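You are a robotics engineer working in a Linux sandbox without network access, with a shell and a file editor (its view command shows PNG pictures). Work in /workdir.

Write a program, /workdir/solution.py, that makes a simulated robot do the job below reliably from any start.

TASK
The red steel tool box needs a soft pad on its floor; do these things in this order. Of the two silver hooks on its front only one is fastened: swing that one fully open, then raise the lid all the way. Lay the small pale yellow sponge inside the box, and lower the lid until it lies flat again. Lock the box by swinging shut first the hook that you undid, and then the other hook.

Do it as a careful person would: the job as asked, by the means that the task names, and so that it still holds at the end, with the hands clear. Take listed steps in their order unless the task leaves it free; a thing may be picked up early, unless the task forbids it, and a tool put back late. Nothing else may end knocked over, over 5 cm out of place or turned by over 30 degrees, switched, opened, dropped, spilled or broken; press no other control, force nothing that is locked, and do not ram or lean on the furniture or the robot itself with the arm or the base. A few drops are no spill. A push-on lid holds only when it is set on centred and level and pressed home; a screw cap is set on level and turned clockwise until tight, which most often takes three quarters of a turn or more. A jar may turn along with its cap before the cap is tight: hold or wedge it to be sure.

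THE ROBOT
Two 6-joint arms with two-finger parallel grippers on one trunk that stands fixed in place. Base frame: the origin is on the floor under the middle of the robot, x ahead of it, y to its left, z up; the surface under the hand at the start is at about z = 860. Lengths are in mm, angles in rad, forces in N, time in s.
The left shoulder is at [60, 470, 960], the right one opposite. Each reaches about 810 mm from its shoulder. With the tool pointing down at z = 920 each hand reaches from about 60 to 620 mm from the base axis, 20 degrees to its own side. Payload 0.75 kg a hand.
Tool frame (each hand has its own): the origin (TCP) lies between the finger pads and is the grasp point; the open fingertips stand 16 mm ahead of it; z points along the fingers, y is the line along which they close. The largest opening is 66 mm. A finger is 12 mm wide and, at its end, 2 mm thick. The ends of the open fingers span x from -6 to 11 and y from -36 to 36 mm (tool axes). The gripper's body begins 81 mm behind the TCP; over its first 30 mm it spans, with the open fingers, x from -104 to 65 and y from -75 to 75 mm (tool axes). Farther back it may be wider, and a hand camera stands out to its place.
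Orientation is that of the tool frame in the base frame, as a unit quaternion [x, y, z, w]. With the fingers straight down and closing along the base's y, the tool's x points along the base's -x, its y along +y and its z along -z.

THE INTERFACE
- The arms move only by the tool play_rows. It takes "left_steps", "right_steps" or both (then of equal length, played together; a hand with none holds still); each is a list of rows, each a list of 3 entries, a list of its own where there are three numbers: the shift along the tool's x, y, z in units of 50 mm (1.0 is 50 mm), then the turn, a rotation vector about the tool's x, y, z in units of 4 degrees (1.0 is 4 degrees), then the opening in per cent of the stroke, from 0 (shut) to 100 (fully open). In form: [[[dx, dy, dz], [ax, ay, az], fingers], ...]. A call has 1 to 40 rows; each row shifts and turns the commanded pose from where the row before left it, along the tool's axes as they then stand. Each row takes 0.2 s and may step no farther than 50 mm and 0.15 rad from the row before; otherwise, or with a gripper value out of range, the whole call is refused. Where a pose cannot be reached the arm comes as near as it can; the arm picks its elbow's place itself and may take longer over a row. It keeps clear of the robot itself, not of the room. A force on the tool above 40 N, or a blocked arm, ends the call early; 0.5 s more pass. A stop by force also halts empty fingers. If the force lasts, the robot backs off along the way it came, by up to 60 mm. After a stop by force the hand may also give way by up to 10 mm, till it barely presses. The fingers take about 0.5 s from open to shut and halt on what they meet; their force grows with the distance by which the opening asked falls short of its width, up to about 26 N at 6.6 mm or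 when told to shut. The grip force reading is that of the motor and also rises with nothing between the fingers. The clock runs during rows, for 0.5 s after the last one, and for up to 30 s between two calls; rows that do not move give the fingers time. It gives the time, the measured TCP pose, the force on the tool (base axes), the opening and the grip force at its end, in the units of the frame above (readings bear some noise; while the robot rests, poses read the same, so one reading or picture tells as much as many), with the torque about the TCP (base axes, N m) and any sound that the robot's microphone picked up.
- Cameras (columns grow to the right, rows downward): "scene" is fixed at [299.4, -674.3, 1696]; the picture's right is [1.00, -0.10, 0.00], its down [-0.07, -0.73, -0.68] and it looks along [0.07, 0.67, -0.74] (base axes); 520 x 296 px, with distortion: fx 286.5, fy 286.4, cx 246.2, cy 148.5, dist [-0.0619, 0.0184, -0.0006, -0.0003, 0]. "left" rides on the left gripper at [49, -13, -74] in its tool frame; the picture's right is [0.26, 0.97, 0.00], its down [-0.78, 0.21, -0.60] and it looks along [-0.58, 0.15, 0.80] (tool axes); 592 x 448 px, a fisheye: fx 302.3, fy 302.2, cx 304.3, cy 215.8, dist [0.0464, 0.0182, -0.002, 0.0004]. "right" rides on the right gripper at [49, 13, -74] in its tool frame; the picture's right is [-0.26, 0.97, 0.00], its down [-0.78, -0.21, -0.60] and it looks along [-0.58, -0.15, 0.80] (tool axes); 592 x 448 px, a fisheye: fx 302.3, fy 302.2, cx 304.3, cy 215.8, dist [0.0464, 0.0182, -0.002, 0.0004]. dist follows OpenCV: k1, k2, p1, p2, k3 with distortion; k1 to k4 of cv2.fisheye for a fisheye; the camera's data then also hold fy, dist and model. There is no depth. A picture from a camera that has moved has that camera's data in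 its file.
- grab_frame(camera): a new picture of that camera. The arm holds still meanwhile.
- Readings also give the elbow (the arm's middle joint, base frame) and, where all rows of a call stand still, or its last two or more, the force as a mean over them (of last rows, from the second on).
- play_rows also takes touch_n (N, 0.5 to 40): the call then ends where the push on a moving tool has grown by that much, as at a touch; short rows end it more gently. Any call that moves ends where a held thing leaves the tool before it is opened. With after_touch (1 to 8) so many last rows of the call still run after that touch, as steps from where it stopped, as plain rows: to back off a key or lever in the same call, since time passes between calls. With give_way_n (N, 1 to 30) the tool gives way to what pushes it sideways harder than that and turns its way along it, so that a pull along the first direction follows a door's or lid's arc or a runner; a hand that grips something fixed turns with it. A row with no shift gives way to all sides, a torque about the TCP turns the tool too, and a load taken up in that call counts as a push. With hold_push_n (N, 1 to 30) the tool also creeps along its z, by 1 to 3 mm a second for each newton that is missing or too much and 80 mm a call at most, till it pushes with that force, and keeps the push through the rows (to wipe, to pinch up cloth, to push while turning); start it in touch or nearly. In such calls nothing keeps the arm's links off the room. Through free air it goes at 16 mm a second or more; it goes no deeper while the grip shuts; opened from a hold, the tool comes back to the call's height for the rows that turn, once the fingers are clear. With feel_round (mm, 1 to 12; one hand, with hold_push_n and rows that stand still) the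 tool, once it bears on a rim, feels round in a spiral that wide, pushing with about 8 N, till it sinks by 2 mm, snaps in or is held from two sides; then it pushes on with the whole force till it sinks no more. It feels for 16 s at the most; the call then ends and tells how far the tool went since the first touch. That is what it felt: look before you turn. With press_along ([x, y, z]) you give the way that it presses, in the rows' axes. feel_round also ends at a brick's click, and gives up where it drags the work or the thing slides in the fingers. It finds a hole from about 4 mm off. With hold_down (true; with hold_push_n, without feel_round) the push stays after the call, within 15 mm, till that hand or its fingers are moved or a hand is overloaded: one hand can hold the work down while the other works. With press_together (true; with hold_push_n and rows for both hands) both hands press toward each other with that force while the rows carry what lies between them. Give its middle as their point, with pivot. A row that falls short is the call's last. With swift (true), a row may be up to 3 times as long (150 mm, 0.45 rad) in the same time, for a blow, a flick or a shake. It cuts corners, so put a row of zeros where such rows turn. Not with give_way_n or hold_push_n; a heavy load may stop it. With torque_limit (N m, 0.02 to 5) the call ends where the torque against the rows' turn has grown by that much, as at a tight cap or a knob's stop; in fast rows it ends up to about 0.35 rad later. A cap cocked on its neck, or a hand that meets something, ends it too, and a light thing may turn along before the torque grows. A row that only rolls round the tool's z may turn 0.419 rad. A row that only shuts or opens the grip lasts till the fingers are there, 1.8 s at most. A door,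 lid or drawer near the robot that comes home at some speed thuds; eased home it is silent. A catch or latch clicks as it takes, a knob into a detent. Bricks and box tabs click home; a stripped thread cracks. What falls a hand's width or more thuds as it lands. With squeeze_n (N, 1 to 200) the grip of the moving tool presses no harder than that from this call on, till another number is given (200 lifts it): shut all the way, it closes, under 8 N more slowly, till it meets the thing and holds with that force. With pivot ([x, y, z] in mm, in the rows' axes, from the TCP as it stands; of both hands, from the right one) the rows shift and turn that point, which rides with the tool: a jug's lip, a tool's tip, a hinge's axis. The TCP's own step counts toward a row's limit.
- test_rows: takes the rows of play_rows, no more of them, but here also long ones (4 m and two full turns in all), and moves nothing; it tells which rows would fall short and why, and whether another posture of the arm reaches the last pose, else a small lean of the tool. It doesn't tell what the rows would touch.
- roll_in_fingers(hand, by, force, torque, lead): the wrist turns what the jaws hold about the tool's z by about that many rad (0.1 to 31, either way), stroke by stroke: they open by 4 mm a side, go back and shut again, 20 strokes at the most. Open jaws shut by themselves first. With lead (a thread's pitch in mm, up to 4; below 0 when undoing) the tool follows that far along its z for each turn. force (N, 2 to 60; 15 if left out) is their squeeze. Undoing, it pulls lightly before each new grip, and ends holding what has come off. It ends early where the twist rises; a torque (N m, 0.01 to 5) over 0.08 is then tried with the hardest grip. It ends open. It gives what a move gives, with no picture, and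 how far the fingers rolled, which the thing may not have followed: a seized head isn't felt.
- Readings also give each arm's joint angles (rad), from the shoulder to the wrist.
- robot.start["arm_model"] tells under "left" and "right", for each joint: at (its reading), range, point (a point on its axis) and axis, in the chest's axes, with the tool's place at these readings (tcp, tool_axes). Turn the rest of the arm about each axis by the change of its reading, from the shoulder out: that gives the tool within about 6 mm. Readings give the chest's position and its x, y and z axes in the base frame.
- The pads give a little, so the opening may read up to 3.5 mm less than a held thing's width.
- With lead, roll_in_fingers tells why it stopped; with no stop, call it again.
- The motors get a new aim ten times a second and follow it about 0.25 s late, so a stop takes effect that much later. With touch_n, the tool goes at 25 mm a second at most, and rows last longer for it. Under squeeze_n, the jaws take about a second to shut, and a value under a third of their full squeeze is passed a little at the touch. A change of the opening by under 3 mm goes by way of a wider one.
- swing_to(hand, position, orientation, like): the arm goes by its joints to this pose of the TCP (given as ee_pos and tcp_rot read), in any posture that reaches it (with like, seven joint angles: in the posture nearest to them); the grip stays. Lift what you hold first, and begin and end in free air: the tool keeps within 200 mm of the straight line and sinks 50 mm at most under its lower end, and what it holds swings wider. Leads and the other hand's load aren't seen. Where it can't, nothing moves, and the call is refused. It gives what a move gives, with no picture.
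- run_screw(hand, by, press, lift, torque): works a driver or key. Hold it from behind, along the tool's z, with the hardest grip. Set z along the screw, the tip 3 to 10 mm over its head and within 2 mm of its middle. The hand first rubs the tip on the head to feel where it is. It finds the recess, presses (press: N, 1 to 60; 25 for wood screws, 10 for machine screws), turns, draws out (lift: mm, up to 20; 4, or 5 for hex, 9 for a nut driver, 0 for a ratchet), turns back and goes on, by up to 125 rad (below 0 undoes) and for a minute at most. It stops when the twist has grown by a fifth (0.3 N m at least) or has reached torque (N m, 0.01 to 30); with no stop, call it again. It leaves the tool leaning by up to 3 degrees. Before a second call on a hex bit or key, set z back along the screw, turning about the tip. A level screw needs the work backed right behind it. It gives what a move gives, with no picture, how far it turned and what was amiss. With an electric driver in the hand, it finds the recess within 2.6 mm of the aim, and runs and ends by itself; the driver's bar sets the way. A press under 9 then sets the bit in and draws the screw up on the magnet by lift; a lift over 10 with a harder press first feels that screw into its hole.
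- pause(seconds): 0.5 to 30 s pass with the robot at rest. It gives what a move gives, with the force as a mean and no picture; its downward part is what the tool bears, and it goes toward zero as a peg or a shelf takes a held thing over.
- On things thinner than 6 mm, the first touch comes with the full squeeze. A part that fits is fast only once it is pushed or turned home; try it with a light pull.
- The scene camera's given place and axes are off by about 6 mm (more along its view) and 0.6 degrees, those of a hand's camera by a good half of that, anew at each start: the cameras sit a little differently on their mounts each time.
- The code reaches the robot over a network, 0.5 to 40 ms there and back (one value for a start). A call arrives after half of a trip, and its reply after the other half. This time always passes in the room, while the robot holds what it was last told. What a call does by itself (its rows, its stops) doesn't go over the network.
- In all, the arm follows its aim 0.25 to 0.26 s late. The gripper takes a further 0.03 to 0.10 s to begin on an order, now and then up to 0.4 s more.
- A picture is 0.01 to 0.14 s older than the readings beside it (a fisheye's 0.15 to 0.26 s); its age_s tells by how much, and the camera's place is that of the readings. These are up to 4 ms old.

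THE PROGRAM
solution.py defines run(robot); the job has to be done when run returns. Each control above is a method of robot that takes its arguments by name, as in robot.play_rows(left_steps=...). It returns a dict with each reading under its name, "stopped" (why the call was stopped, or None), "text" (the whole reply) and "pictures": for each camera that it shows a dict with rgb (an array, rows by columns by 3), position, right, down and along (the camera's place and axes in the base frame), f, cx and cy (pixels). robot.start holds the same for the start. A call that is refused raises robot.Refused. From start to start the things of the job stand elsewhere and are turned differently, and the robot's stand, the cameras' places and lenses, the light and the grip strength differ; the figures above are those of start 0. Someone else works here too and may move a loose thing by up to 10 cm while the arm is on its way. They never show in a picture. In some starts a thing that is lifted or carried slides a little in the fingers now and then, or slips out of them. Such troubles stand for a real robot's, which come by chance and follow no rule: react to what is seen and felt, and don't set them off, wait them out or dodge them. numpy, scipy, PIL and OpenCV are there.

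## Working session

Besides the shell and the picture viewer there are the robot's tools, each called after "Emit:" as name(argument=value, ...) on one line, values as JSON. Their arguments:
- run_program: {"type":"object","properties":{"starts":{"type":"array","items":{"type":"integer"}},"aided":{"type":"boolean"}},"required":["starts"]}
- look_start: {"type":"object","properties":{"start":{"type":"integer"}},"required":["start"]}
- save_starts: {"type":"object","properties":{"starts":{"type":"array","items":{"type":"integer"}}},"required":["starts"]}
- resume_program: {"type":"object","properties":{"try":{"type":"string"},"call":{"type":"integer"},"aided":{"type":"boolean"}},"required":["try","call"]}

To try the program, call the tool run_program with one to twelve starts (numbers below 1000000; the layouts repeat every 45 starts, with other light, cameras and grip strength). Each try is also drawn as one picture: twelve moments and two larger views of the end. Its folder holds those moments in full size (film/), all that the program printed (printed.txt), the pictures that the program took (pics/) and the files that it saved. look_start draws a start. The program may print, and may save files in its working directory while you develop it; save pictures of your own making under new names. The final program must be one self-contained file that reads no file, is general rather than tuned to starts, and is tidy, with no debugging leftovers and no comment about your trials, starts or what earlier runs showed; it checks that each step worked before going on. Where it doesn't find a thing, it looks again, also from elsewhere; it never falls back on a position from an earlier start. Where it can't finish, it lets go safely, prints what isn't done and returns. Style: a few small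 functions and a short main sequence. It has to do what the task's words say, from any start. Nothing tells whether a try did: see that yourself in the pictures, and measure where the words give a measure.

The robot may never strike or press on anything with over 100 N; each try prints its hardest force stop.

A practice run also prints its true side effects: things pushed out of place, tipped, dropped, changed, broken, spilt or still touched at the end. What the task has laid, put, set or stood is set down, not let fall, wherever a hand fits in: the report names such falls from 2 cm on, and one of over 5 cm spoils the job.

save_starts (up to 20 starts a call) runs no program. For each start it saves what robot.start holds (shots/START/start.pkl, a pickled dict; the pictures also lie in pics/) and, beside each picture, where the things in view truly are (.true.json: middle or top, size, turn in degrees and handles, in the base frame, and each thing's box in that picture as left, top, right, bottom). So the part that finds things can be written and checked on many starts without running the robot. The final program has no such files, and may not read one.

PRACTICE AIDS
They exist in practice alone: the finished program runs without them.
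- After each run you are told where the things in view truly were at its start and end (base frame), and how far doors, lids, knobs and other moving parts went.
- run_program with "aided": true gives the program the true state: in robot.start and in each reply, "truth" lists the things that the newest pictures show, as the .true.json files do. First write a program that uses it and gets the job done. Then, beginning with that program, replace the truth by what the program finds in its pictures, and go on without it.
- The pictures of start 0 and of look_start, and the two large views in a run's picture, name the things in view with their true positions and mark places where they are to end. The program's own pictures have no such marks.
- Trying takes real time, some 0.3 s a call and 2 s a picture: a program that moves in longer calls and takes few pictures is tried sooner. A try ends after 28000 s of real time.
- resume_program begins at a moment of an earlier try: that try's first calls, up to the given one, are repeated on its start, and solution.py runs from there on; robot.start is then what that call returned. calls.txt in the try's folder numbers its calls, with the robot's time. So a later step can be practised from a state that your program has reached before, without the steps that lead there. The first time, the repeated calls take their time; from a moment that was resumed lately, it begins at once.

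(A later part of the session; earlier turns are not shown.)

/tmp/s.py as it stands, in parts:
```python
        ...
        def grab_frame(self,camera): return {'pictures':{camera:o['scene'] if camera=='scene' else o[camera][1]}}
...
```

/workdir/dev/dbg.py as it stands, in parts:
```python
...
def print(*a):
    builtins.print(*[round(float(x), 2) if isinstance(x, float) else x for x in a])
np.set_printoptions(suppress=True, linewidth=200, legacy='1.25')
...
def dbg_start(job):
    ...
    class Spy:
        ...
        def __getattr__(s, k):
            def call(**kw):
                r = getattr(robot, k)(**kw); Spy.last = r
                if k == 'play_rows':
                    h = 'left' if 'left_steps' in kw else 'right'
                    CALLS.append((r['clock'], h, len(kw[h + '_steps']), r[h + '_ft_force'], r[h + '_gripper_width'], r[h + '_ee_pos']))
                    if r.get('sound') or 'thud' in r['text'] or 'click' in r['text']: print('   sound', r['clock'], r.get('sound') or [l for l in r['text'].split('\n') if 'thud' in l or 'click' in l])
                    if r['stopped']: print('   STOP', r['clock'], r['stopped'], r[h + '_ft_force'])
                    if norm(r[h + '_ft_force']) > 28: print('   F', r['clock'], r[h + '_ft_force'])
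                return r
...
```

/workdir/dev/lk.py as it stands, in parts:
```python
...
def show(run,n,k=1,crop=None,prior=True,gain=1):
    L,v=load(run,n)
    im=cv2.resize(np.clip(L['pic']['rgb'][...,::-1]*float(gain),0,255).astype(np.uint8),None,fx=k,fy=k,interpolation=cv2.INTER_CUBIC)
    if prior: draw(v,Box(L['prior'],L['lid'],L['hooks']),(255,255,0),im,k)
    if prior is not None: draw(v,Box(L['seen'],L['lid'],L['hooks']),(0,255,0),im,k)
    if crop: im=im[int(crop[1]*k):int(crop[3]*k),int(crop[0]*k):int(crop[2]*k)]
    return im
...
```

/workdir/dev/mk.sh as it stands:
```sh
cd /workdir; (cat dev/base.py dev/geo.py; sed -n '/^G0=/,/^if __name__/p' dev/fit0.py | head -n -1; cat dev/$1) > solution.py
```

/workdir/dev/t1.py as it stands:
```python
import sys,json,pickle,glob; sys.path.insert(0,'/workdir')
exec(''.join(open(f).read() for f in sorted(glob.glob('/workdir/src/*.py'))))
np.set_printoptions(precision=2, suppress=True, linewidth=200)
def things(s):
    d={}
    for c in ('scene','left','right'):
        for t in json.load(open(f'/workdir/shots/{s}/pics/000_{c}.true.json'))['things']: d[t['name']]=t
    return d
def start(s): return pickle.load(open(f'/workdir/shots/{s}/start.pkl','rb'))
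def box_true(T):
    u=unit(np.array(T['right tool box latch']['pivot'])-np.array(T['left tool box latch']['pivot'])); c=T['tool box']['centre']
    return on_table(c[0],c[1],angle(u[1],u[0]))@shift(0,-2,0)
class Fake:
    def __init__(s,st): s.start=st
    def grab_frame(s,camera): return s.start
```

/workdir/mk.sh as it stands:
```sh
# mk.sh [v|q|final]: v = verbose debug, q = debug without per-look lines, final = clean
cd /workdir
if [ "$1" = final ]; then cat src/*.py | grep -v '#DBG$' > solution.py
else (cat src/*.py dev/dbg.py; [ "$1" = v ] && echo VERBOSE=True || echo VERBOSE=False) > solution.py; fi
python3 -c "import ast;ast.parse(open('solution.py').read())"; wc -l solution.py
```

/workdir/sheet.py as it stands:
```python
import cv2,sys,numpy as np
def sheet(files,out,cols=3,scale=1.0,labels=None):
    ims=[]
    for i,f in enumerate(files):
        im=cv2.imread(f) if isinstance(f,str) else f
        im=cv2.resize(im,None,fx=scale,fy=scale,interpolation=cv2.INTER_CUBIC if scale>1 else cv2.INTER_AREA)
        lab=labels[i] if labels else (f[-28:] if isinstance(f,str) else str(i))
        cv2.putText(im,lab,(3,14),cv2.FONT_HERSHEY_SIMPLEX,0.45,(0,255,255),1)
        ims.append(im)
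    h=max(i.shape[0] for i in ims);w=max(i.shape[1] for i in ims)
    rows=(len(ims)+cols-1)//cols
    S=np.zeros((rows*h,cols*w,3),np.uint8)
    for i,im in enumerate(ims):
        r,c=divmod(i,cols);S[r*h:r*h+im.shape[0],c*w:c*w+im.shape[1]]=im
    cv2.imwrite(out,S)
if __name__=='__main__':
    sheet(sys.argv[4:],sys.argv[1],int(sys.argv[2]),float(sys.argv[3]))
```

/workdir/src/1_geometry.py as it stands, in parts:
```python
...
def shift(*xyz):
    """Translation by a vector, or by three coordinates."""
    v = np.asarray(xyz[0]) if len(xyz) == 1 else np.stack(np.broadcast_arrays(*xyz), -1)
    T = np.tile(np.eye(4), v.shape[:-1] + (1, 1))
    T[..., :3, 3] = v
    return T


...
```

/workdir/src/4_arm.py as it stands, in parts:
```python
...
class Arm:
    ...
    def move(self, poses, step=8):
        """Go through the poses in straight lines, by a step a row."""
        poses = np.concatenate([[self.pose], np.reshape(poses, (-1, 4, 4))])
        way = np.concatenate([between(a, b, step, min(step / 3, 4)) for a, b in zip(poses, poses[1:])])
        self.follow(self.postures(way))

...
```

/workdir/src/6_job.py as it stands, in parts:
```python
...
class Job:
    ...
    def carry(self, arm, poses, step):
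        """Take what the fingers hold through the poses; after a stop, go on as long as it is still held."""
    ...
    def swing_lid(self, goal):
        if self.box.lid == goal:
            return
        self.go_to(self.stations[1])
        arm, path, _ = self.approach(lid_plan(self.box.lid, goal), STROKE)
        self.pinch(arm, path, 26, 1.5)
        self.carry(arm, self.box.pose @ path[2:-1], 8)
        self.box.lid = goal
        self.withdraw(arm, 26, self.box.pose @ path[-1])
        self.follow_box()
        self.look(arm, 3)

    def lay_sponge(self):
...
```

Emit:
run_program(starts=[13,1], aided=true)

```text
start 13: the program ran to its end; ended at 365 s after 153 calls; force stops 0; side effects: none; picture: runs/014_start13/film.png
truly, at the start (base frame, mm): left tool box latch middle [321.0, 235.0, 974.0], turned to 0.0 degrees (shut 0.0, open 60.0); tool box lid middle [454.0, 151.0, 1017.0], turned to -0.0 degrees (shut 0.0, open 105.0); waxing sponge middle [350.0, -170.0, 874.0]; tool box middle [456.0, 151.0, 922.0], turned -75.0 degrees; right tool box latch middle [387.0, -19.0, 955.0], turned to 60.0 degrees (shut 0.0, open 60.0); drill direction switch middle [509.0, -429.0, 1024.0], slid to 5.0 (shut -5.0, open 5.0); cordless drill middle [514.0, -429.0, 998.0], turned 82.0 degrees; drill trigger middle [517.0, -407.0, 1015.0], slid to -0.0 (shut 0.0, open 8.0); drill chuck middle [528.0, -331.0, 1058.0], turned to 0.0 degrees (shut 0.0, open 360.0); drill battery middle [514.0, -424.0, 884.0], turned 82.0 degrees; drill battery release latch middle [522.0, -368.0, 886.0], turned to -0.0 degrees (shut 0.0, open 14.0); ball-peen hammer middle [532.0, -698.0, 873.0], turned 86.0 degrees
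truly, at the end (base frame, mm): left tool box latch middle [320.0, 228.0, 974.0], turned to 0.1 degrees (shut 0.0, open 60.0); tool box lid middle [452.0, 144.0, 1017.0], turned to -0.0 degrees (shut 0.0, open 105.0); tool box middle [454.0, 144.0, 922.0], turned -76.0 degrees; right tool box latch middle [379.0, -4.0, 974.0], turned to 0.0 degrees (shut 0.0, open 60.0); drill chuck middle [528.0, -331.0, 1058.0], turned to 0.0 degrees (shut 0.0, open 360.0); drill direction switch middle [509.0, -429.0, 1024.0], slid to 5.0 (shut -5.0, open 5.0); drill trigger middle [517.0, -407.0, 1015.0], slid to -0.0 (shut 0.0, open 8.0); cordless drill middle [514.0, -429.0, 998.0], turned 82.0 degrees
truly, parts that move: left tool box latch turns from 0 (shut) to 60 (open) degrees: 0 at the start, 0 to 60 on the way, 0.1 at the end; tool box lid turns from 0 (shut) to 105 (open) degrees: -0 at the start, -0 to 105 on the way, -0 at the end; right tool box latch turns from 0 (shut) to 60 (open) degrees: 60 at the start, -0 to 60 on the way, 0 at the end; drill direction switch slides from -5 (shut) to 5 (open) mm: 5 at the start, 5 to 5 on the way, 5 at the end; drill trigger slides from 0 (shut) to 8 (open) mm: -0 at the start, -0 to -0 on the way, -0 at the end; drill chuck turns from 0 (shut) to 360 (open) degrees: 0 at the start, 0 to 0 on the way, 0 at the end; drill battery release latch turns from 0 (shut) to 14 (open) degrees: -0 at the start, -0 to -0 on the way, -0 at the end
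mount left [ 47.6 -14.9 -72.9] 0.98
mount right [ 52.   11.7 -73.7] 0.97
== prepare ()
survey 0.99 0 [448.6 152.3 104.6] 0.98
front 0.0 0.17
sponge 0.94 [ 344. -170.  -80.]
edge [(201, 0.37), (195, 1.56), (189, 1.03), (180, 0.31), (174, 0.54), (168, 0.24), (162, 0.18)]
track 193.02 [[449.0, 152.0, -75.0], [449.0, 152.0, -75.0], [298.0, 152.0, -75.0], [278.0, 310.0, -75.0]] 0.38 [2.0, 2.0]
== fastened_hook ()
plan 1 0.04 506.0 [ 0.34  0.32 -0.88] [ 0.34  0.32 -0.88]
   off [-0.6 -0.8  0.2]
pinch 8.0 [ 0.4 -0.5 -2. ]
carried 7.9 [ 1.7  1.9 -1.7]
slid [ -38. -146.    0.] offset 0 got [ -40.4 -144.7    0. ]
plan 1 0.0 423.0 [-0.21  0.57 -0.79] [-0.21  0.57 -0.79]
hook 0 0.71
== swing_hook (0, 60)
plan 1 0.0 423.0 [-0.21  0.57 -0.79] [-0.21  0.57 -0.79]
   off [0.4 1.3 0.3]
sweep 0.2 -0.2 -0.8 -0.2 -0.1 0.2 0.2 0.1 0.6 1.2
pushed [-2.3  1.2  5. ]
hook 0 60.45
== swing_lid (105,)
plan 1 0.0 446.0 [ 0.    0.87 -0.5 ] [ 0.    0.87 -0.5 ]
   off [ 1.4 -1.1  1.1]
   off [ 0.  -0.9  0.1]
pinch 11.7 [ 0.9 -1.2  1. ]
carried 11.7 [-1.6  2.6  1. ]
== lay_sponge ()
plan -1 0.41 543.0 [-0.59  0.04 -0.81] [-0.54  0.24 -0.81]
sponge 0.81 [  -3.   -4. -180.]
width 39.5
carried 39.5 [-0.  -0.1 -0.1]
laid 4275
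== swing_lid (0,)
plan 1 0.0 446.0 [ 0.    0.87 -0.5 ] [ 0.    0.87 -0.5 ]
   off [ 0.4 -1.9  1.2]
   off [ 1.6 -1.5  0.1]
   off [ 1.6 -1.2  1.7]
pinch 11.7 [ 0.8 -0.4 -0. ]
carried 11.7 [ 0.2 -3.1  2.2]
== swing_hook (0, 0)
plan 1 0.0 418.0 [-0.21  0.57 -0.79] [-0.21  0.57 -0.79]
   off [-0.  -0.1  0.9]
sweep -3.2 -1.0 1.7 1.6 -0.5 -1.0 -0.1 0.7 -0.3 -0.3
pushed [ 2.9 -0.3 -1. ]
hook 0 0.56
== swing_hook (1, 0)
plan -1 0.0 453.0 [-0.21  0.57 -0.79] [-0.21  0.57 -0.79]
   off [ 0.9  1.1 -0.7]
sweep -0.7 0.7 0.4 0.3 0.5 0.5 0.2 0.5 -2.1 -0.3
pushed [ 2.  -0.3 -1.6]
hook 1 1.01
== go_to (0,)
plan 1 0.04 507.0 [ 0.34  0.32 -0.88] [ 0.34  0.32 -0.88]
   off [-0.6 -1.7  0.3]
pinch 7.2 [ 0.3 -0.3 -2.3]
carried 7.2 [-3.3 -5.1 -3.4]
slid [ 42. 142.   1.] offset 1 got [ 48.5 138.2   0.5]

start 1: the program ran to its end; ended at 521 s after 234 calls; force stops 0; side effects: none; picture: runs/014_start1/film.png
truly, at the start (base frame, mm): left tool box latch middle [579.0, -197.0, 974.0], turned to 0.0 degrees (shut 0.0, open 60.0); tool box lid middle [458.0, -96.0, 1017.0], turned to -0.0 degrees (shut 0.0, open 105.0); waxing sponge middle [350.0, -370.0, 874.0]; tool box middle [456.0, -96.0, 922.0], turned 97.0 degrees; right tool box latch middle [546.0, 64.0, 955.0], turned to 60.0 degrees (shut 0.0, open 60.0); steel bench block middle [530.0, 470.0, 870.0], turned -97.0 degrees; wooden vee block middle [515.0, 330.0, 876.0], turned -86.0 degrees; drill chuck middle [527.0, -531.0, 1058.0], turned to 0.0 degrees (shut 0.0, open 360.0)
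truly, at the end (base frame, mm): left tool box latch middle [573.0, -196.0, 974.0], turned to 0.1 degrees (shut 0.0, open 60.0); tool box lid middle [453.0, -94.0, 1017.0], turned to -0.0 degrees (shut 0.0, open 105.0); tool box middle [451.0, -94.0, 922.0], turned 97.0 degrees; right tool box latch middle [545.0, 43.0, 974.0], turned to 0.1 degrees (shut 0.0, open 60.0); drill chuck middle [527.0, -531.0, 1058.0], turned to 0.0 degrees (shut 0.0, open 360.0)
truly, parts that move: left tool box latch turns from 0 (shut) to 60 (open) degrees: 0 at the start, 0 to 60 on the way, 0.1 at the end; tool box lid turns from 0 (shut) to 105 (open) degrees: -0 at the start, -0 to 105 on the way, -0 at the end; right tool box latch turns from 0 (shut) to 60 (open) degrees: 60 at the start, -0 to 60 on the way, 0.1 at the end; drill chuck turns from 0 (shut) to 360 (open) degrees: 0 at the start, 0 to 0 on the way, 0 at the end; broom head bristles turns from 0 (shut) to 28 (open) degrees: 0.1 at the start, 0.1 to 0.1 on the way, 0.1 at the end; drill battery release latch turns from 0 (shut) to 14 (open) degrees: -0 at the start, -0 to -0 on the way, -0 at the end
]
carried 7.2 [ 4.5 -2.3 -3.9]
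slid [ 21. 156.   0.] offset 1 got [ 20.8 153.5   1.1]
plan 1 0.11 499.0 [-0.64 -0.26 -0.72] [-0.64 -0.26 -0.72]
   off [ 0.3  0.4 -1.5]
pinch 9.6 [-0.7 -0.3 -0.5]
carried 9.6 [-1.6 -0.2 -1.8]
slid [227. -15.  -1.] offset 0 got [229.5 -15.2  -1.2]
plan 1 0.17 526.0 [-0.68  0.26 -0.68] [-0.55  0.26 -0.79]
hook 0 1.5
== swing_hook (0, 60)
plan 1 0.18 527.0 [-0.68  0.26 -0.68] [-0.55  0.26 -0.79]
   off [ 1.4  0.6 -2.9]
   off [ 0.4 -1.   1.1]
sweep 0.7 0.6 -0.2 0.0 -0.1 -0.5 0.8 -0.9 -0.9 2.0
pushed [-1.8  2.   1.6]
hook 0 59.48
== swing_lid (105,)
plan 1 0.04 499.0 [-0.5   0.   -0.87] [-0.5   0.   -0.87]
   off [0.7 0.9 2.2]
pinch 9.5 [0.4 0.8 1. ]
carried 9.5 [3.2 2.1 1.7]
slid [-137.    8.    1.] offset 0 got [-137.6    6.2    0.7]
plan 1 0.01 502.0 [-0.26 -0.62 -0.74] [-0.26 -0.93 -0.25]
   off [0.9 1.4 0.8]
   off [ 0.4  1.  -0.4]
pinch 7.4 [ 0.7  0.1 -2.1]
carried 6.2 [ 2.  -1.5  0.6]
== lay_sponge ()
plan -1 0.08 500.0 [ 0.41  0.01 -0.91] [ 0.41  0.01 -0.91]
sponge 0.83 [   5.    3. -175.]
width 39.7
carried 36.8 [-1.   2.4 -1. ]
laid 3675
== swing_lid (0,)
plan 1 0.01 500.0 [-0.26 -0.93 -0.25] [-0.26 -0.62 -0.74]
   off [0.3 1.2 1.7]
   off [-0.7  1.6  0.2]
   off [ 1.   1.4 -0.4]
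pinch 9.7 [-0.5  1.3  1.2]
carried 6.5 [ 2.2  0.6 -5.4]
   sound 315.8 ['heard: thud']
== swing_hook (0, 0)
plan 1 0.04 505.0 [-0.34 -0.32 -0.88] [-0.34 -0.32 -0.88]
   off [-0.5  1.   0.7]
pinch 7.6 [ 0.3  0.4 -1.7]
carried 7.5 [-3.9 -1.4 -1.6]
slid [134.  -8.   0.] offset 0 got [134.3  -6.1  -0.7]
plan 1 0.15 523.0 [-0.53  0.37 -0.76] [-0.66  0.37 -0.66]
   off [-1.1  2.1  1.3]
sweep 0.9 -0.1 0.7 0.1 -0.1 -0.4 0.2 -0.1 -0.1 -2.0
pushed [ 2.8 -2.  -1.9]
hook 0 1.54
== swing_hook (1, 0)
plan 1 0.03 502.0 [-0.24  0.37 -0.9 ] [-0.24  0.37 -0.9 ]
   off [-0.6  0.1  2.7]
sweep -1.5 1.5 -0.2 -0.1 0.0 0.4 0.3 -0.1 -0.7 -1.0
pushed [ 3.  -1.   0.2]
hook 1 0.83
== go_to (0,)
plan 1 0.11 498.0 [-0.64 -0.26 -0.72] [-0.64 -0.26 -0.72]
   off [ 1.3  0.4 -0.4]
pinch 9.6 [0.8 0.8 0.5]
carried 9.6 [4.3 1.9 2. ]
slid [-227.    9.    1.] offset 0 got [-229.1    3.2    0.7]
plan -1 0.08 505.0 [ 0.5  -0.43 -0.75] [ 0.5  -0.43 -0.75]
   off [-0.5  0.3 -3.2]
pinch 9.1 [-0.5 -0.5 -1.8]
carried 7.1 [-5.   5.8 -4. ]
slid [ -16. -145.    0.] offset 0 got [ -11.  -139.9   -0.6]
plan -1 0.08 504.0 [ 0.5  -0.43 -0.75] [ 0.5  -0.43 -0.75]
   off [ 0.1  1.  -2.6]
pinch 9.6 [ 1.4 -0.3 -0.9]
carried 9.7 [-5.4  4.7 -0.9]
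slid [-30.  -2.   1.] offset 0 got [-26.9   2.2   0.3]
```

```bash
cd /workdir && mkdir -p bak && cp -r src bak/src_014
python3 - <<'EOF'
p='dev/dbg.py'; s=open(p).read()
s=s.replace("    builtins.print(*[round(float(x), 2) if isinstance(x, float) else x for x in a])","    with open('log.txt', 'a') as f: builtins.print(*[round(float(x), 2) if isinstance(x, float) else x for x in a], file=f)")
s=s.replace("print('   sound', r['clock']","print('   sound', r['clock']")
s+='''def dbg_lid(job, arm):
    r = job.robot.grab_frame(camera=arm.name)
    print('   held lid', *[t['now'] for t in r.get('truth', []) if t['name'] == 'tool box lid'])
'''
open(p,'w').write(s)
p='src/6_job.py'; s=open(p).read()
s=s.replace('''        self.carry(arm, self.box.pose @ path[2:-1], 8)
''','''        self.carry(arm, self.box.pose @ path[2:-1], 8)
        dbg_lid(self, arm) #DBG
        if goal == 0:
            arm.move(self.box.pose @ shift(0, 0, -8) @ path[-2], 1.5)
            dbg_lid(self, arm) #DBG
''')
open(p,'w').write(s)
EOF
cat > dev/sm.py <<'EOF'
import sys,glob,re
for d in sorted(glob.glob(f'/workdir/runs/{sys.argv[1]}*')):
    print('##',d.split('/')[-1]); step=''; out=[]
    L=open(d+'/log.txt').read().split('\n')
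    for l in L:
        w=l.split()
        if not w: continue
        nums=[float(x) for x in re.findall(r'-?\d+\.?\d*',l)]
        if w[0]=='==': step=l[3:].replace('swing_','').replace(' ',''); continue
        if w[0].startswith('look'):
            a,b=map(int,w[2].split('/'))
            if a/max(b,1)>0.7 and a>45: continue
        elif w[0].startswith('scene'):
            if nums[1]>110 and (max(map(abs,nums[3:5]))<8): continue
        elif w[0]=='mount':
            if nums[-1]>0.75: continue
        elif w[0]=='survey':
            if step.startswith('prep'): continue
        elif w[0]=='front':
            if abs(nums[0]-nums[1])>0.08: continue
        elif w[0]=='sponge':
            if nums[0]>0.76: continue
        elif w[0] in('edge','off','pushed','hook','width'): continue
        elif w[0]=='track': l=f'track {nums[-3:]}'
        elif w[0]=='plan':
            if nums[1]<0.7: continue
            l=l[:20]
        elif w[0]=='pinch':
            if max(map(abs,nums[1:]))<4: continue
        elif w[0]=='carried':
            if max(map(abs,nums[1:]))<9: continue
        elif w[0]=='slid':
            if max(abs(nums[0]-nums[4]),abs(nums[1]-nums[5]))<14 and abs(nums[2]-nums[6])<4: continue
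        elif w[0]=='sweep':
            if max(map(abs,nums))<3.5: continue
        elif w[0]=='laid':
            if nums[0]>2000: continue
        elif w[0]=='held':
            if not nums or min(abs(nums[0]),abs(nums[0]-105))<1: continue
        elif w[0]=='F':
            if sum(x*x for x in nums[1:])**.5<33: continue
        print('  ',step,l.strip()[:150])
EOF
bash mk.sh v
```

```text
1095 solution.py
```

Emit:
run_program(starts=[9,34,43,19,22,0], aided=true)

```text
start 9: the program ran to its end; ended at 208 s after 85 calls; force stops 0; side effects: toolbox was pushed out of place; picture: runs/015_start9/film.png
truly, at the start (base frame, mm): left tool box latch middle [699.0, -147.0, 974.0], turned to 0.0 degrees (shut 0.0, open 60.0); tool box lid middle [583.0, -40.0, 1017.0], turned to -0.0 degrees (shut 0.0, open 105.0); waxing sponge middle [450.0, -370.0, 874.0]; tool box middle [581.0, -40.0, 922.0], turned 94.0 degrees; right tool box latch middle [679.0, 116.0, 955.0], turned to 60.0 degrees (shut 0.0, open 60.0); drill chuck middle [628.0, -531.0, 1058.0], turned to 0.0 degrees (shut 0.0, open 360.0); drill direction switch middle [609.0, -629.0, 1024.0], slid to 5.0 (shut -5.0, open 5.0); drill trigger middle [617.0, -607.0, 1015.0], slid to -0.0 (shut 0.0, open 8.0); cordless drill middle [614.0, -629.0, 998.0], turned 82.0 degrees; drill battery release latch middle [622.0, -568.0, 886.0], turned to -0.0 degrees (shut 0.0, open 14.0); steel bench block middle [630.0, 470.0, 870.0], turned -97.0 degrees; drill battery middle [614.0, -624.0, 884.0], turned 82.0 degrees; wooden vee block middle [615.0, 330.0, 876.0], turned -86.0 degrees
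truly, at the end (base frame, mm): left tool box latch middle [488.0, 194.0, 974.0], turned to 0.1 degrees (shut 0.0, open 60.0); tool box lid middle [378.0, 306.0, 1017.0], turned to -0.0 degrees (shut 0.0, open 105.0); waxing sponge middle [450.0, -370.0, 874.0]; tool box middle [375.0, 306.0, 922.0], turned 92.0 degrees
truly, parts that move: left tool box latch turns from 0 (shut) to 60 (open) degrees: 0 at the start, 0 to 0.1 on the way, 0.1 at the end; tool box lid turns from 0 (shut) to 105 (open) degrees: -0 at the start, -0 to -0 on the way, -0 at the end; right tool box latch turns from 0 (shut) to 60 (open) degrees: 60 at the start, 60 to 60 on the way, 60 at the end; drill chuck turns from 0 (shut) to 360 (open) degrees: 0 at the start, 0 to 0 on the way, 0 at the end; drill direction switch slides from -5 (shut) to 5 (open) mm: 5 at the start, 5 to 5 on the way, 5 at the end; drill trigger slides from 0 (shut) to 8 (open) mm: -0 at the start, -0 to -0 on the way, -0 at the end; drill battery release latch turns from 0 (shut) to 14 (open) degrees: -0 at the start, -0 to -0 on the way, -0 at the end; broom head bristles turns from 0 (shut) to 28 (open) degrees: 0.1 at the start, 0.1 to 0.1 on the way, 0.1 at the end

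start 34: the program ran to its end; ended at 231 s after 100 calls; force stops 0; side effects: toolbox was pushed out of place; picture: runs/015_start34/film.png
truly, at the start (base frame, mm): left tool box latch middle [645.0, -138.0, 974.0], turned to 0.0 degrees (shut 0.0, open 60.0); tool box lid middle [554.0, -9.0, 1017.0], turned to -0.0 degrees (shut 0.0, open 105.0); waxing sponge middle [450.0, -270.0, 874.0]; tool box middle [552.0, -9.0, 922.0], turned 82.0 degrees; right tool box latch middle [681.0, 122.0, 955.0], turned to 60.0 degrees (shut 0.0, open 60.0); drill direction switch middle [609.0, -529.0, 1024.0], slid to 5.0 (shut -5.0, open 5.0); drill chuck middle [628.0, -431.0, 1058.0], turned to 0.0 degrees (shut 0.0, open 360.0); drill trigger middle [617.0, -507.0, 1015.0], slid to -0.0 (shut 0.0, open 8.0); cordless drill middle [614.0, -529.0, 998.0], turned 82.0 degrees; drill battery middle [614.0, -524.0, 884.0], turned 82.0 degrees; drill battery release latch middle [622.0, -468.0, 886.0], turned to -0.0 degrees (shut 0.0, open 14.0); wooden vee block middle [615.0, 430.0, 876.0], turned -86.0 degrees; steel bench block middle [630.0, 570.0, 870.0], turned -97.0 degrees
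truly, at the end (base frame, mm): left tool box latch middle [489.0, 195.0, 974.0], turned to 0.1 degrees (shut 0.0, open 60.0); tool box lid middle [378.0, 306.0, 1017.0], turned to -0.0 degrees (shut 0.0, open 105.0); waxing sponge middle [450.0, -270.0, 874.0]; tool box middle [376.0, 306.0, 922.0], turned 92.0 degrees; right tool box latch middle [481.0, 457.0, 955.0], turned to 60.0 degrees (shut 0.0, open 60.0)
truly, parts that move: left tool box latch turns from 0 (shut) to 60 (open) degrees: 0 at the start, 0 to 0.1 on the way, 0.1 at the end; tool box lid turns from 0 (shut) to 105 (open) degrees: -0 at the start, -0 to -0 on the way, -0 at the end; right tool box latch turns from 0 (shut) to 60 (open) degrees: 60 at the start, 60 to 60 on the way, 60 at the end; drill direction switch slides from -5 (shut) to 5 (open) mm: 5 at the start, 5 to 5 on the way, 5 at the end; drill chuck turns from 0 (shut) to 360 (open) degrees: 0 at the start, 0 to 0 on the way, 0 at the end; drill trigger slides from 0 (shut) to 8 (open) mm: -0 at the start, -0 to -0 on the way, -0 at the end; drill battery release latch turns from 0 (shut) to 14 (open) degrees: -0 at the start, -0 to -0 on the way, -0 at the end; broom head bristles turns from 0 (shut) to 28 (open) degrees: 0.1 at the start, 0.1 to 0.1 on the way, 0.1 at the end

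start 43: the program ran to its end; ended at 475 s after 203 calls; force stops 0; side effects: none; picture: runs/015_start43/film.png
truly, at the start (base frame, mm): left tool box latch middle [588.0, -130.0, 974.0], turned to 0.0 degrees (shut 0.0, open 60.0); tool box lid middle [448.0, -58.0, 1017.0], turned to -0.0 degrees (shut 0.0, open 105.0); waxing sponge middle [350.0, -370.0, 874.0]; tool box middle [446.0, -59.0, 922.0], turned 110.0 degrees; right tool box latch middle [500.0, 117.0, 955.0], turned to 60.0 degrees (shut 0.0, open 60.0); drill chuck middle [528.0, -531.0, 1058.0], turned to 0.0 degrees (shut 0.0, open 360.0); drill trigger middle [517.0, -607.0, 1015.0], slid to -0.0 (shut 0.0, open 8.0); drill direction switch middle [509.0, -629.0, 1024.0], slid to 5.0 (shut -5.0, open 5.0); cordless drill middle [514.0, -629.0, 998.0], turned 82.0 degrees; drill battery release latch middle [522.0, -568.0, 886.0], turned to -0.0 degrees (shut 0.0, open 14.0); steel bench block middle [530.0, 470.0, 870.0], turned -97.0 degrees; drill battery middle [514.0, -624.0, 884.0], turned 82.0 degrees; wooden vee block middle [515.0, 330.0, 876.0], turned -86.0 degrees; centre punch middle [595.0, -485.0, 865.0], turned -102.0 degrees
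truly, at the end (base frame, mm): left tool box latch middle [581.0, -124.0, 974.0], turned to 0.1 degrees (shut 0.0, open 60.0); tool box lid middle [442.0, -50.0, 1017.0], turned to -0.0 degrees (shut 0.0, open 105.0); tool box middle [440.0, -51.0, 922.0], turned 109.0 degrees; right tool box latch middle [502.0, 103.0, 974.0], turned to 0.0 degrees (shut 0.0, open 60.0); drill chuck middle [528.0, -531.0, 1058.0], turned to 0.0 degrees (shut 0.0, open 360.0)
truly, parts that move: left tool box latch turns from 0 (shut) to 60 (open) degrees: 0 at the start, 0 to 60 on the way, 0.1 at the end; tool box lid turns from 0 (shut) to 105 (open) degrees: -0 at the start, -0 to 105 on the way, -0 at the end; right tool box latch turns from 0 (shut) to 60 (open) degrees: 60 at the start, -0 to 60 on the way, 0 at the end; drill chuck turns from 0 (shut) to 360 (open) degrees: 0 at the start, 0 to 0 on the way, 0 at the end; drill trigger slides from 0 (shut) to 8 (open) mm: -0 at the start, -0 to -0 on the way, -0 at the end; drill direction switch slides from -5 (shut) to 5 (open) mm: 5 at the start, 5 to 5 on the way, 5 at the end; drill battery release latch turns from 0 (shut) to 14 (open) degrees: -0 at the start, -0 to -0 on the way, -0 at the end; broom head bristles turns from 0 (shut) to 28 (open) degrees: 0.1 at the start, 0.1 to 0.1 on the way, 0.1 at the end

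start 19: the program ran to its end; ended at 499 s after 217 calls; force stops 0; side effects: none; picture: runs/015_start19/film.png
truly, at the start (base frame, mm): left tool box latch middle [380.0, 10.0, 974.0], turned to 0.0 degrees (shut 0.0, open 60.0); tool box lid middle [488.0, -104.0, 1017.0], turned to -0.0 degrees (shut 0.0, open 105.0); waxing sponge middle [350.0, -270.0, 874.0]; tool box middle [490.0, -104.0, 922.0], turned -90.0 degrees; right tool box latch middle [381.0, -253.0, 955.0], turned to 60.0 degrees (shut 0.0, open 60.0); drill chuck middle [528.0, -431.0, 1058.0], turned to 0.0 degrees (shut 0.0, open 360.0); drill direction switch middle [509.0, -529.0, 1024.0], slid to 5.0 (shut -5.0, open 5.0); drill trigger middle [517.0, -507.0, 1015.0], slid to -0.0 (shut 0.0, open 8.0); cordless drill middle [514.0, -529.0, 998.0], turned 82.0 degrees; drill battery release latch middle [522.0, -468.0, 886.0], turned to -0.0 degrees (shut 0.0, open 14.0); drill battery middle [514.0, -524.0, 884.0], turned 82.0 degrees; wooden vee block middle [515.0, 430.0, 876.0], turned -86.0 degrees; steel bench block middle [530.0, 570.0, 870.0], turned -97.0 degrees; centre punch middle [595.0, -385.0, 865.0], turned -102.0 degrees; ball-peen hammer middle [532.0, -798.0, 873.0], turned 86.0 degrees
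truly, at the end (base frame, mm): left tool box latch middle [375.0, 17.0, 974.0], turned to 0.1 degrees (shut 0.0, open 60.0); tool box lid middle [482.0, -99.0, 1017.0], turned to -0.0 degrees (shut 0.0, open 105.0); tool box middle [484.0, -99.0, 922.0], turned -90.0 degrees; right tool box latch middle [374.0, -223.0, 974.0], turned to 0.0 degrees (shut 0.0, open 60.0); drill chuck middle [528.0, -431.0, 1058.0], turned to 0.0 degrees (shut 0.0, open 360.0); drill direction switch middle [509.0, -529.0, 1024.0], slid to 5.0 (shut -5.0, open 5.0); drill trigger middle [517.0, -507.0, 1015.0], slid to -0.0 (shut 0.0, open 8.0); cordless drill middle [514.0, -529.0, 998.0], turned 82.0 degrees
truly, parts that move: left tool box latch turns from 0 (shut) to 60 (open) degrees: 0 at the start, 0 to 60 on the way, 0.1 at the end; tool box lid turns from 0 (shut) to 105 (open) degrees: -0 at the start, -0 to 105 on the way, -0 at the end; right tool box latch turns from 0 (shut) to 60 (open) degrees: 60 at the start, -0 to 60 on the way, 0 at the end; drill chuck turns from 0 (shut) to 360 (open) degrees: 0 at the start, 0 to 0 on the way, 0 at the end; drill direction switch slides from -5 (shut) to 5 (open) mm: 5 at the start, 5 to 5 on the way, 5 at the end; drill trigger slides from 0 (shut) to 8 (open) mm: -0 at the start, -0 to -0 on the way, -0 at the end; drill battery release latch turns from 0 (shut) to 14 (open) degrees: -0 at the start, -0 to -0 on the way, -0 at the end

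start 22: the program ran to its end; ended at 185 s after 83 calls; force stops 0; side effects: toolbox was pushed out of place; picture: runs/015_start22/film.png
truly, at the start (base frame, mm): left tool box latch middle [626.0, -110.0, 974.0], turned to 0.0 degrees (shut 0.0, open 60.0); tool box lid middle [532.0, 16.0, 1017.0], turned to -0.0 degrees (shut 0.0, open 105.0); waxing sponge middle [400.0, -320.0, 874.0]; tool box middle [530.0, 16.0, 922.0], turned 84.0 degrees; right tool box latch middle [655.0, 151.0, 955.0], turned to 60.0 degrees (shut 0.0, open 60.0); drill chuck middle [578.0, -481.0, 1058.0], turned to 0.0 degrees (shut 0.0, open 360.0); drill direction switch middle [559.0, -579.0, 1024.0], slid to 5.0 (shut -5.0, open 5.0); drill trigger middle [567.0, -557.0, 1015.0], slid to -0.0 (shut 0.0, open 8.0); cordless drill middle [564.0, -579.0, 998.0], turned 82.0 degrees; drill battery release latch middle [572.0, -518.0, 886.0], turned to -0.0 degrees (shut 0.0, open 14.0); drill battery middle [564.0, -574.0, 884.0], turned 82.0 degrees; wooden vee block middle [565.0, 380.0, 876.0], turned -86.0 degrees; steel bench block middle [580.0, 520.0, 870.0], turned -97.0 degrees
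truly, at the end (base frame, mm): left tool box latch middle [426.0, 140.0, 974.0], turned to 0.0 degrees (shut 0.0, open 60.0); tool box lid middle [336.0, 269.0, 1017.0], turned to -0.0 degrees (shut 0.0, open 105.0); waxing sponge middle [400.0, -320.0, 874.0]; tool box middle [334.0, 269.0, 922.0], turned 82.0 degrees; right tool box latch middle [463.0, 400.0, 955.0], turned to 60.0 degrees (shut 0.0, open 60.0)
truly, parts that move: left tool box latch turns from 0 (shut) to 60 (open) degrees: 0 at the start, 0 to 0 on the way, 0 at the end; tool box lid turns from 0 (shut) to 105 (open) degrees: -0 at the start, -0 to -0 on the way, -0 at the end; right tool box latch turns from 0 (shut) to 60 (open) degrees: 60 at the start, 60 to 60 on the way, 60 at the end; drill chuck turns from 0 (shut) to 360 (open) degrees: 0 at the start, 0 to 0 on the way, 0 at the end; drill direction switch slides from -5 (shut) to 5 (open) mm: 5 at the start, 5 to 5 on the way, 5 at the end; drill trigger slides from 0 (shut) to 8 (open) mm: -0 at the start, -0 to -0 on the way, -0 at the end; drill battery release latch turns from 0 (shut) to 14 (open) degrees: -0 at the start, -0 to -0 on the way, -0 at the end; broom head bristles turns from 0 (shut) to 28 (open) degrees: 0.1 at the start, 0.1 to 0.1 on the way, 0.1 at the end

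start 0: the program ran to its end; ended at 422 s after 178 calls; force stops 0; side effects: none; picture: runs/015_start0/film.png
truly, at the start (base frame, mm): left tool box latch middle [383.0, 28.0, 974.0], turned to 0.0 degrees (shut 0.0, open 60.0); tool box lid middle [470.0, -103.0, 1017.0], turned to -0.0 degrees (shut 0.0, open 105.0); waxing sponge middle [350.0, -370.0, 874.0]; tool box middle [472.0, -103.0, 922.0], turned -100.0 degrees; right tool box latch middle [339.0, -231.0, 955.0], turned to 60.0 degrees (shut 0.0, open 60.0); steel bench block middle [530.0, 470.0, 870.0], turned -97.0 degrees; wooden vee block middle [515.0, 330.0, 876.0], turned -86.0 degrees
truly, at the end (base frame, mm): left tool box latch middle [378.0, 32.0, 974.0], turned to 0.1 degrees (shut 0.0, open 60.0); tool box lid middle [464.0, -99.0, 1017.0], turned to -0.0 degrees (shut 0.0, open 105.0); tool box middle [466.0, -100.0, 922.0], turned -100.0 degrees; right tool box latch middle [337.0, -205.0, 974.0], turned to 0.0 degrees (shut 0.0, open 60.0); drill chuck middle [527.0, -531.0, 1058.0], turned to 0.0 degrees (shut 0.0, open 360.0)
truly, parts that move: left tool box latch turns from 0 (shut) to 60 (open) degrees: 0 at the start, 0 to 60 on the way, 0.1 at the end; tool box lid turns from 0 (shut) to 105 (open) degrees: -0 at the start, -0 to 105 on the way, -0 at the end; right tool box latch turns from 0 (shut) to 60 (open) degrees: 60 at the start, -0 to 60 on the way, 0 at the end; drill chuck turns from 0 (shut) to 360 (open) degrees: 0 at the start, 0 to 0 on the way, 0 at the end; drill trigger slides from 0 (shut) to 8 (open) mm: -0 at the start, -0 to -0 on the way, -0 at the end; drill direction switch slides from -5 (shut) to 5 (open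) mm: 5 at the start, 5 to 5 on the way, 5 at the end; drill battery release latch turns from 0 (shut) to 14 (open) degrees: -0 at the start, -0 to -0 on the way, -0 at the end
```

```bash
cd /workdir && python3 dev/sm.py 015
```

```text
## 015_start0
   prepare() front 0.0 0.05
   prepare() track [0.02, 1.75, 1.75]
   fastened_hook() pinch 7.4 [ 0.2  2.3 -4.1]
   lid(105,) look10 r 103/156 [-0.5 -2.   1.9] [-0.7 -1.4  1.8] left=60.0 lid=-0.0 right=60.0
   lid(105,) look11 r 58/87 [ 1.   1.4 -0.4] [ 0.6  1.  -0.3] left=60.0 lid=-0.0 right=60.0
   lid(0,) look13 r 43/68 [2.1 3.2 1.5] [ 0.9 -0.9  0.6] left=60.0 lid=105.0 right=60.0
   lid(0,) look14 r 44/44 [ 0.4 -0.8 -1.6] [-0.   0.5 -0.1] left=60.0 lid=105.0 right=60.0
   lid(0,) look15 r 44/44 [-0. -0.  0.] [-0.1  0.1 -0. ] left=60.0 lid=105.0 right=60.0
   lid(0,) look16 r 44/44 [-0.  -0.1 -0.1] [-0.1 -0.   0. ] left=60.0 lid=105.0 right=60.0
   lid(0,) look17 r 95/155 [ 1.5 -4.8  1. ] [-0.7 -2.3  0.9] left=60.0 lid=-0.0 right=60.0
## 015_start19
   prepare() track [0.06, 2.125, 2.125]
   fastened_hook() pinch 6.6 [-0.2  0.5 -4.3]
   fastened_hook() pinch 7.0 [-2.5  0.6 -4.1]
   hook(1,0) look26 r 42/61 [ 0.9 -0.  -1.4] [-0.1  0.3  0. ] left=0.0 lid=-0.0 right=60.0
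   hook(1,0) look27 r 43/61 [-0.2  0.1  0.1] [-0.1  0.1  0.1] left=0.0 lid=-0.0 right=60.0
   go_to(0,) look33 r 75/108 [ 0.  -0.8  0.5] [0.  0.1 0. ] left=0.1 lid=-0.0 right=0.0
   go_to(0,) scene21 302/420 [-8.2 -4.2 -0.6] [-4.7 -4.3]
## 015_start22
   prepare() track [0.66, 2.875, 2.0]
   fastened_hook() look3 l 68/100 [ 0.1 -0.1  0.2] [0.2 0.1 0. ] left=0.0 lid=-0.0 right=60.0
   fastened_hook() scene2 468/498 [ 9.2 -3.5 -0.3] [2.8 3.7]
   fastened_hook() fastened_hook: a hook could not be made out
   fastened_hook() survey 0.97 0 [335.9 273.5  82.1] 0.93
   fastened_hook() fastened_hook: a hook could not be made out
   fastened_hook() survey 0.97 0 [336.3 273.   82.1] 0.93
   fastened_hook() fastened_hook: a hook could not be made out
   fastened_hook() survey 0.97 0 [336.6 272.7  82.1] 0.93
   fastened_hook() fastened_hook: a hook could not be made out
   fastened_hook() gave up at fastened_hook
## 015_start34
   prepare() track [0.88, 3.0, 2.0]
   fastened_hook() look6 l 63/92 [-0.2  0.3  0.5] [-0.   0.2  0.1] left=0.0 lid=-0.0 right=60.0
   fastened_hook() plan 1 0.75 555.0 [-
   fastened_hook() fastened_hook: a hook could not be made out
   fastened_hook() survey 0.97 0 [364.4 308.9  92.2] 0.94
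   fastened_hook() plan 1 0.76 555.0 [-
   fastened_hook() fastened_hook: a hook could not be made out
   fastened_hook() survey 0.97 0 [364.7 308.5  92.2] 0.93
   fastened_hook() plan 1 0.77 556.0 [-
   fastened_hook() fastened_hook: a hook could not be made out
   fastened_hook() survey 0.97 0 [364.9 308.4  92.2] 0.93
   fastened_hook() plan 1 0.78 556.0 [-
   fastened_hook() fastened_hook: a hook could not be made out
   fastened_hook() gave up at fastened_hook
## 015_start43
   prepare() look1 r 287/427 [ 0.8 -4.3 -1.6] [-0.8  0.4 -0.1] left=0.0 lid=-0.0 right=60.0
   prepare() track [1.51, 2.625, 2.375]
   fastened_hook() look5 l 49/74 [ 0.1  0.2 -0.2] [ 0.1  0.1 -0.1] left=0.0 lid=-0.0 right=60.0
   fastened_hook() pinch 7.8 [-0.4 -1.1 -4. ]
   lay_sponge() plan -1 1.6 561.0 [
   lid(0,) sound 293.9 ['heard: thud']
   go_to(0,) look27 l 51/77 [-0.2  0.4  0.7] [-0.1 -0.1 -0. ] left=0.1 lid=-0.0 right=0.0
   go_to(0,) scene23 441/441 [ 9.1  3.3 -0.2] [1.3 2.4]
## 015_start9
   prepare() track [0.84, 3.0, 2.125]
   fastened_hook() look3 r 65/97 [-0.1 -0.5  0.4] [-0.3 -0.   0. ] left=0.0 lid=-0.0 right=60.0
   fastened_hook() plan 1 0.73 555.0 [-
   fastened_hook() fastened_hook: a hook could not be made out
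   fastened_hook() survey 0.73 0 [364.3 311.4  91.6] 0.95
   fastened_hook() plan 1 0.73 556.0 [-
   fastened_hook() fastened_hook: a hook could not be made out
   fastened_hook() survey 0.73 0 [364.5 311.7  91.6] 0.95
   fastened_hook() plan 1 0.73 556.0 [-
   fastened_hook() fastened_hook: a hook could not be made out
   fastened_hook() survey 0.73 0 [364.6 311.9  91.6] 0.95
   fastened_hook() plan 1 0.73 556.0 [-
   fastened_hook() fastened_hook: a hook could not be made out
   fastened_hook() gave up at fastened_hook
```

```bash
cd /workdir && grep -B3 "^hook" runs/015_start{9,22,34}/log.txt | grep look | awk '{print $1,$2,$3,$4}' | head -12; cat > /tmp/a.py <<'EOF'
exec(open('/workdir/dev/lk.py').read().split("if __name__")[0])
def firsthook(run):
    L=open(glob.glob(f'/workdir/runs/{run}*')[0]+'/log.txt').read().split('\n')
    i=[k for k,l in enumerate(L) if l.startswith('hook')][0]
    return int(L[i-1].split()[0][4:])
rs=['015_start9','015_start22','015_start43']
sheet([show(r,firsthook(r),1,None,None,1.5) for r in rs]+[show('015_start0',n,1,None,False,1.5) for n in (10,13,17)],'/tmp/a.png',3,1)
EOF
python3 /tmp/a.py
```

```text
runs/015_start9/log.txt- look6 l 89/95
runs/015_start9/log.txt- look9 l 87/89
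runs/015_start9/log.txt- look12 l 88/88
runs/015_start9/log.txt- look15 l 87/88
runs/015_start22/log.txt- look6 l 87/92
runs/015_start22/log.txt- look9 l 84/89
runs/015_start22/log.txt- look12 l 86/90
runs/015_start22/log.txt- look15 l 86/89
runs/015_start34/log.txt- look9 l 81/81
runs/015_start34/log.txt- look12 l 75/75
runs/015_start34/log.txt- look15 l 75/75
runs/015_start34/log.txt- look18 l 76/76
```

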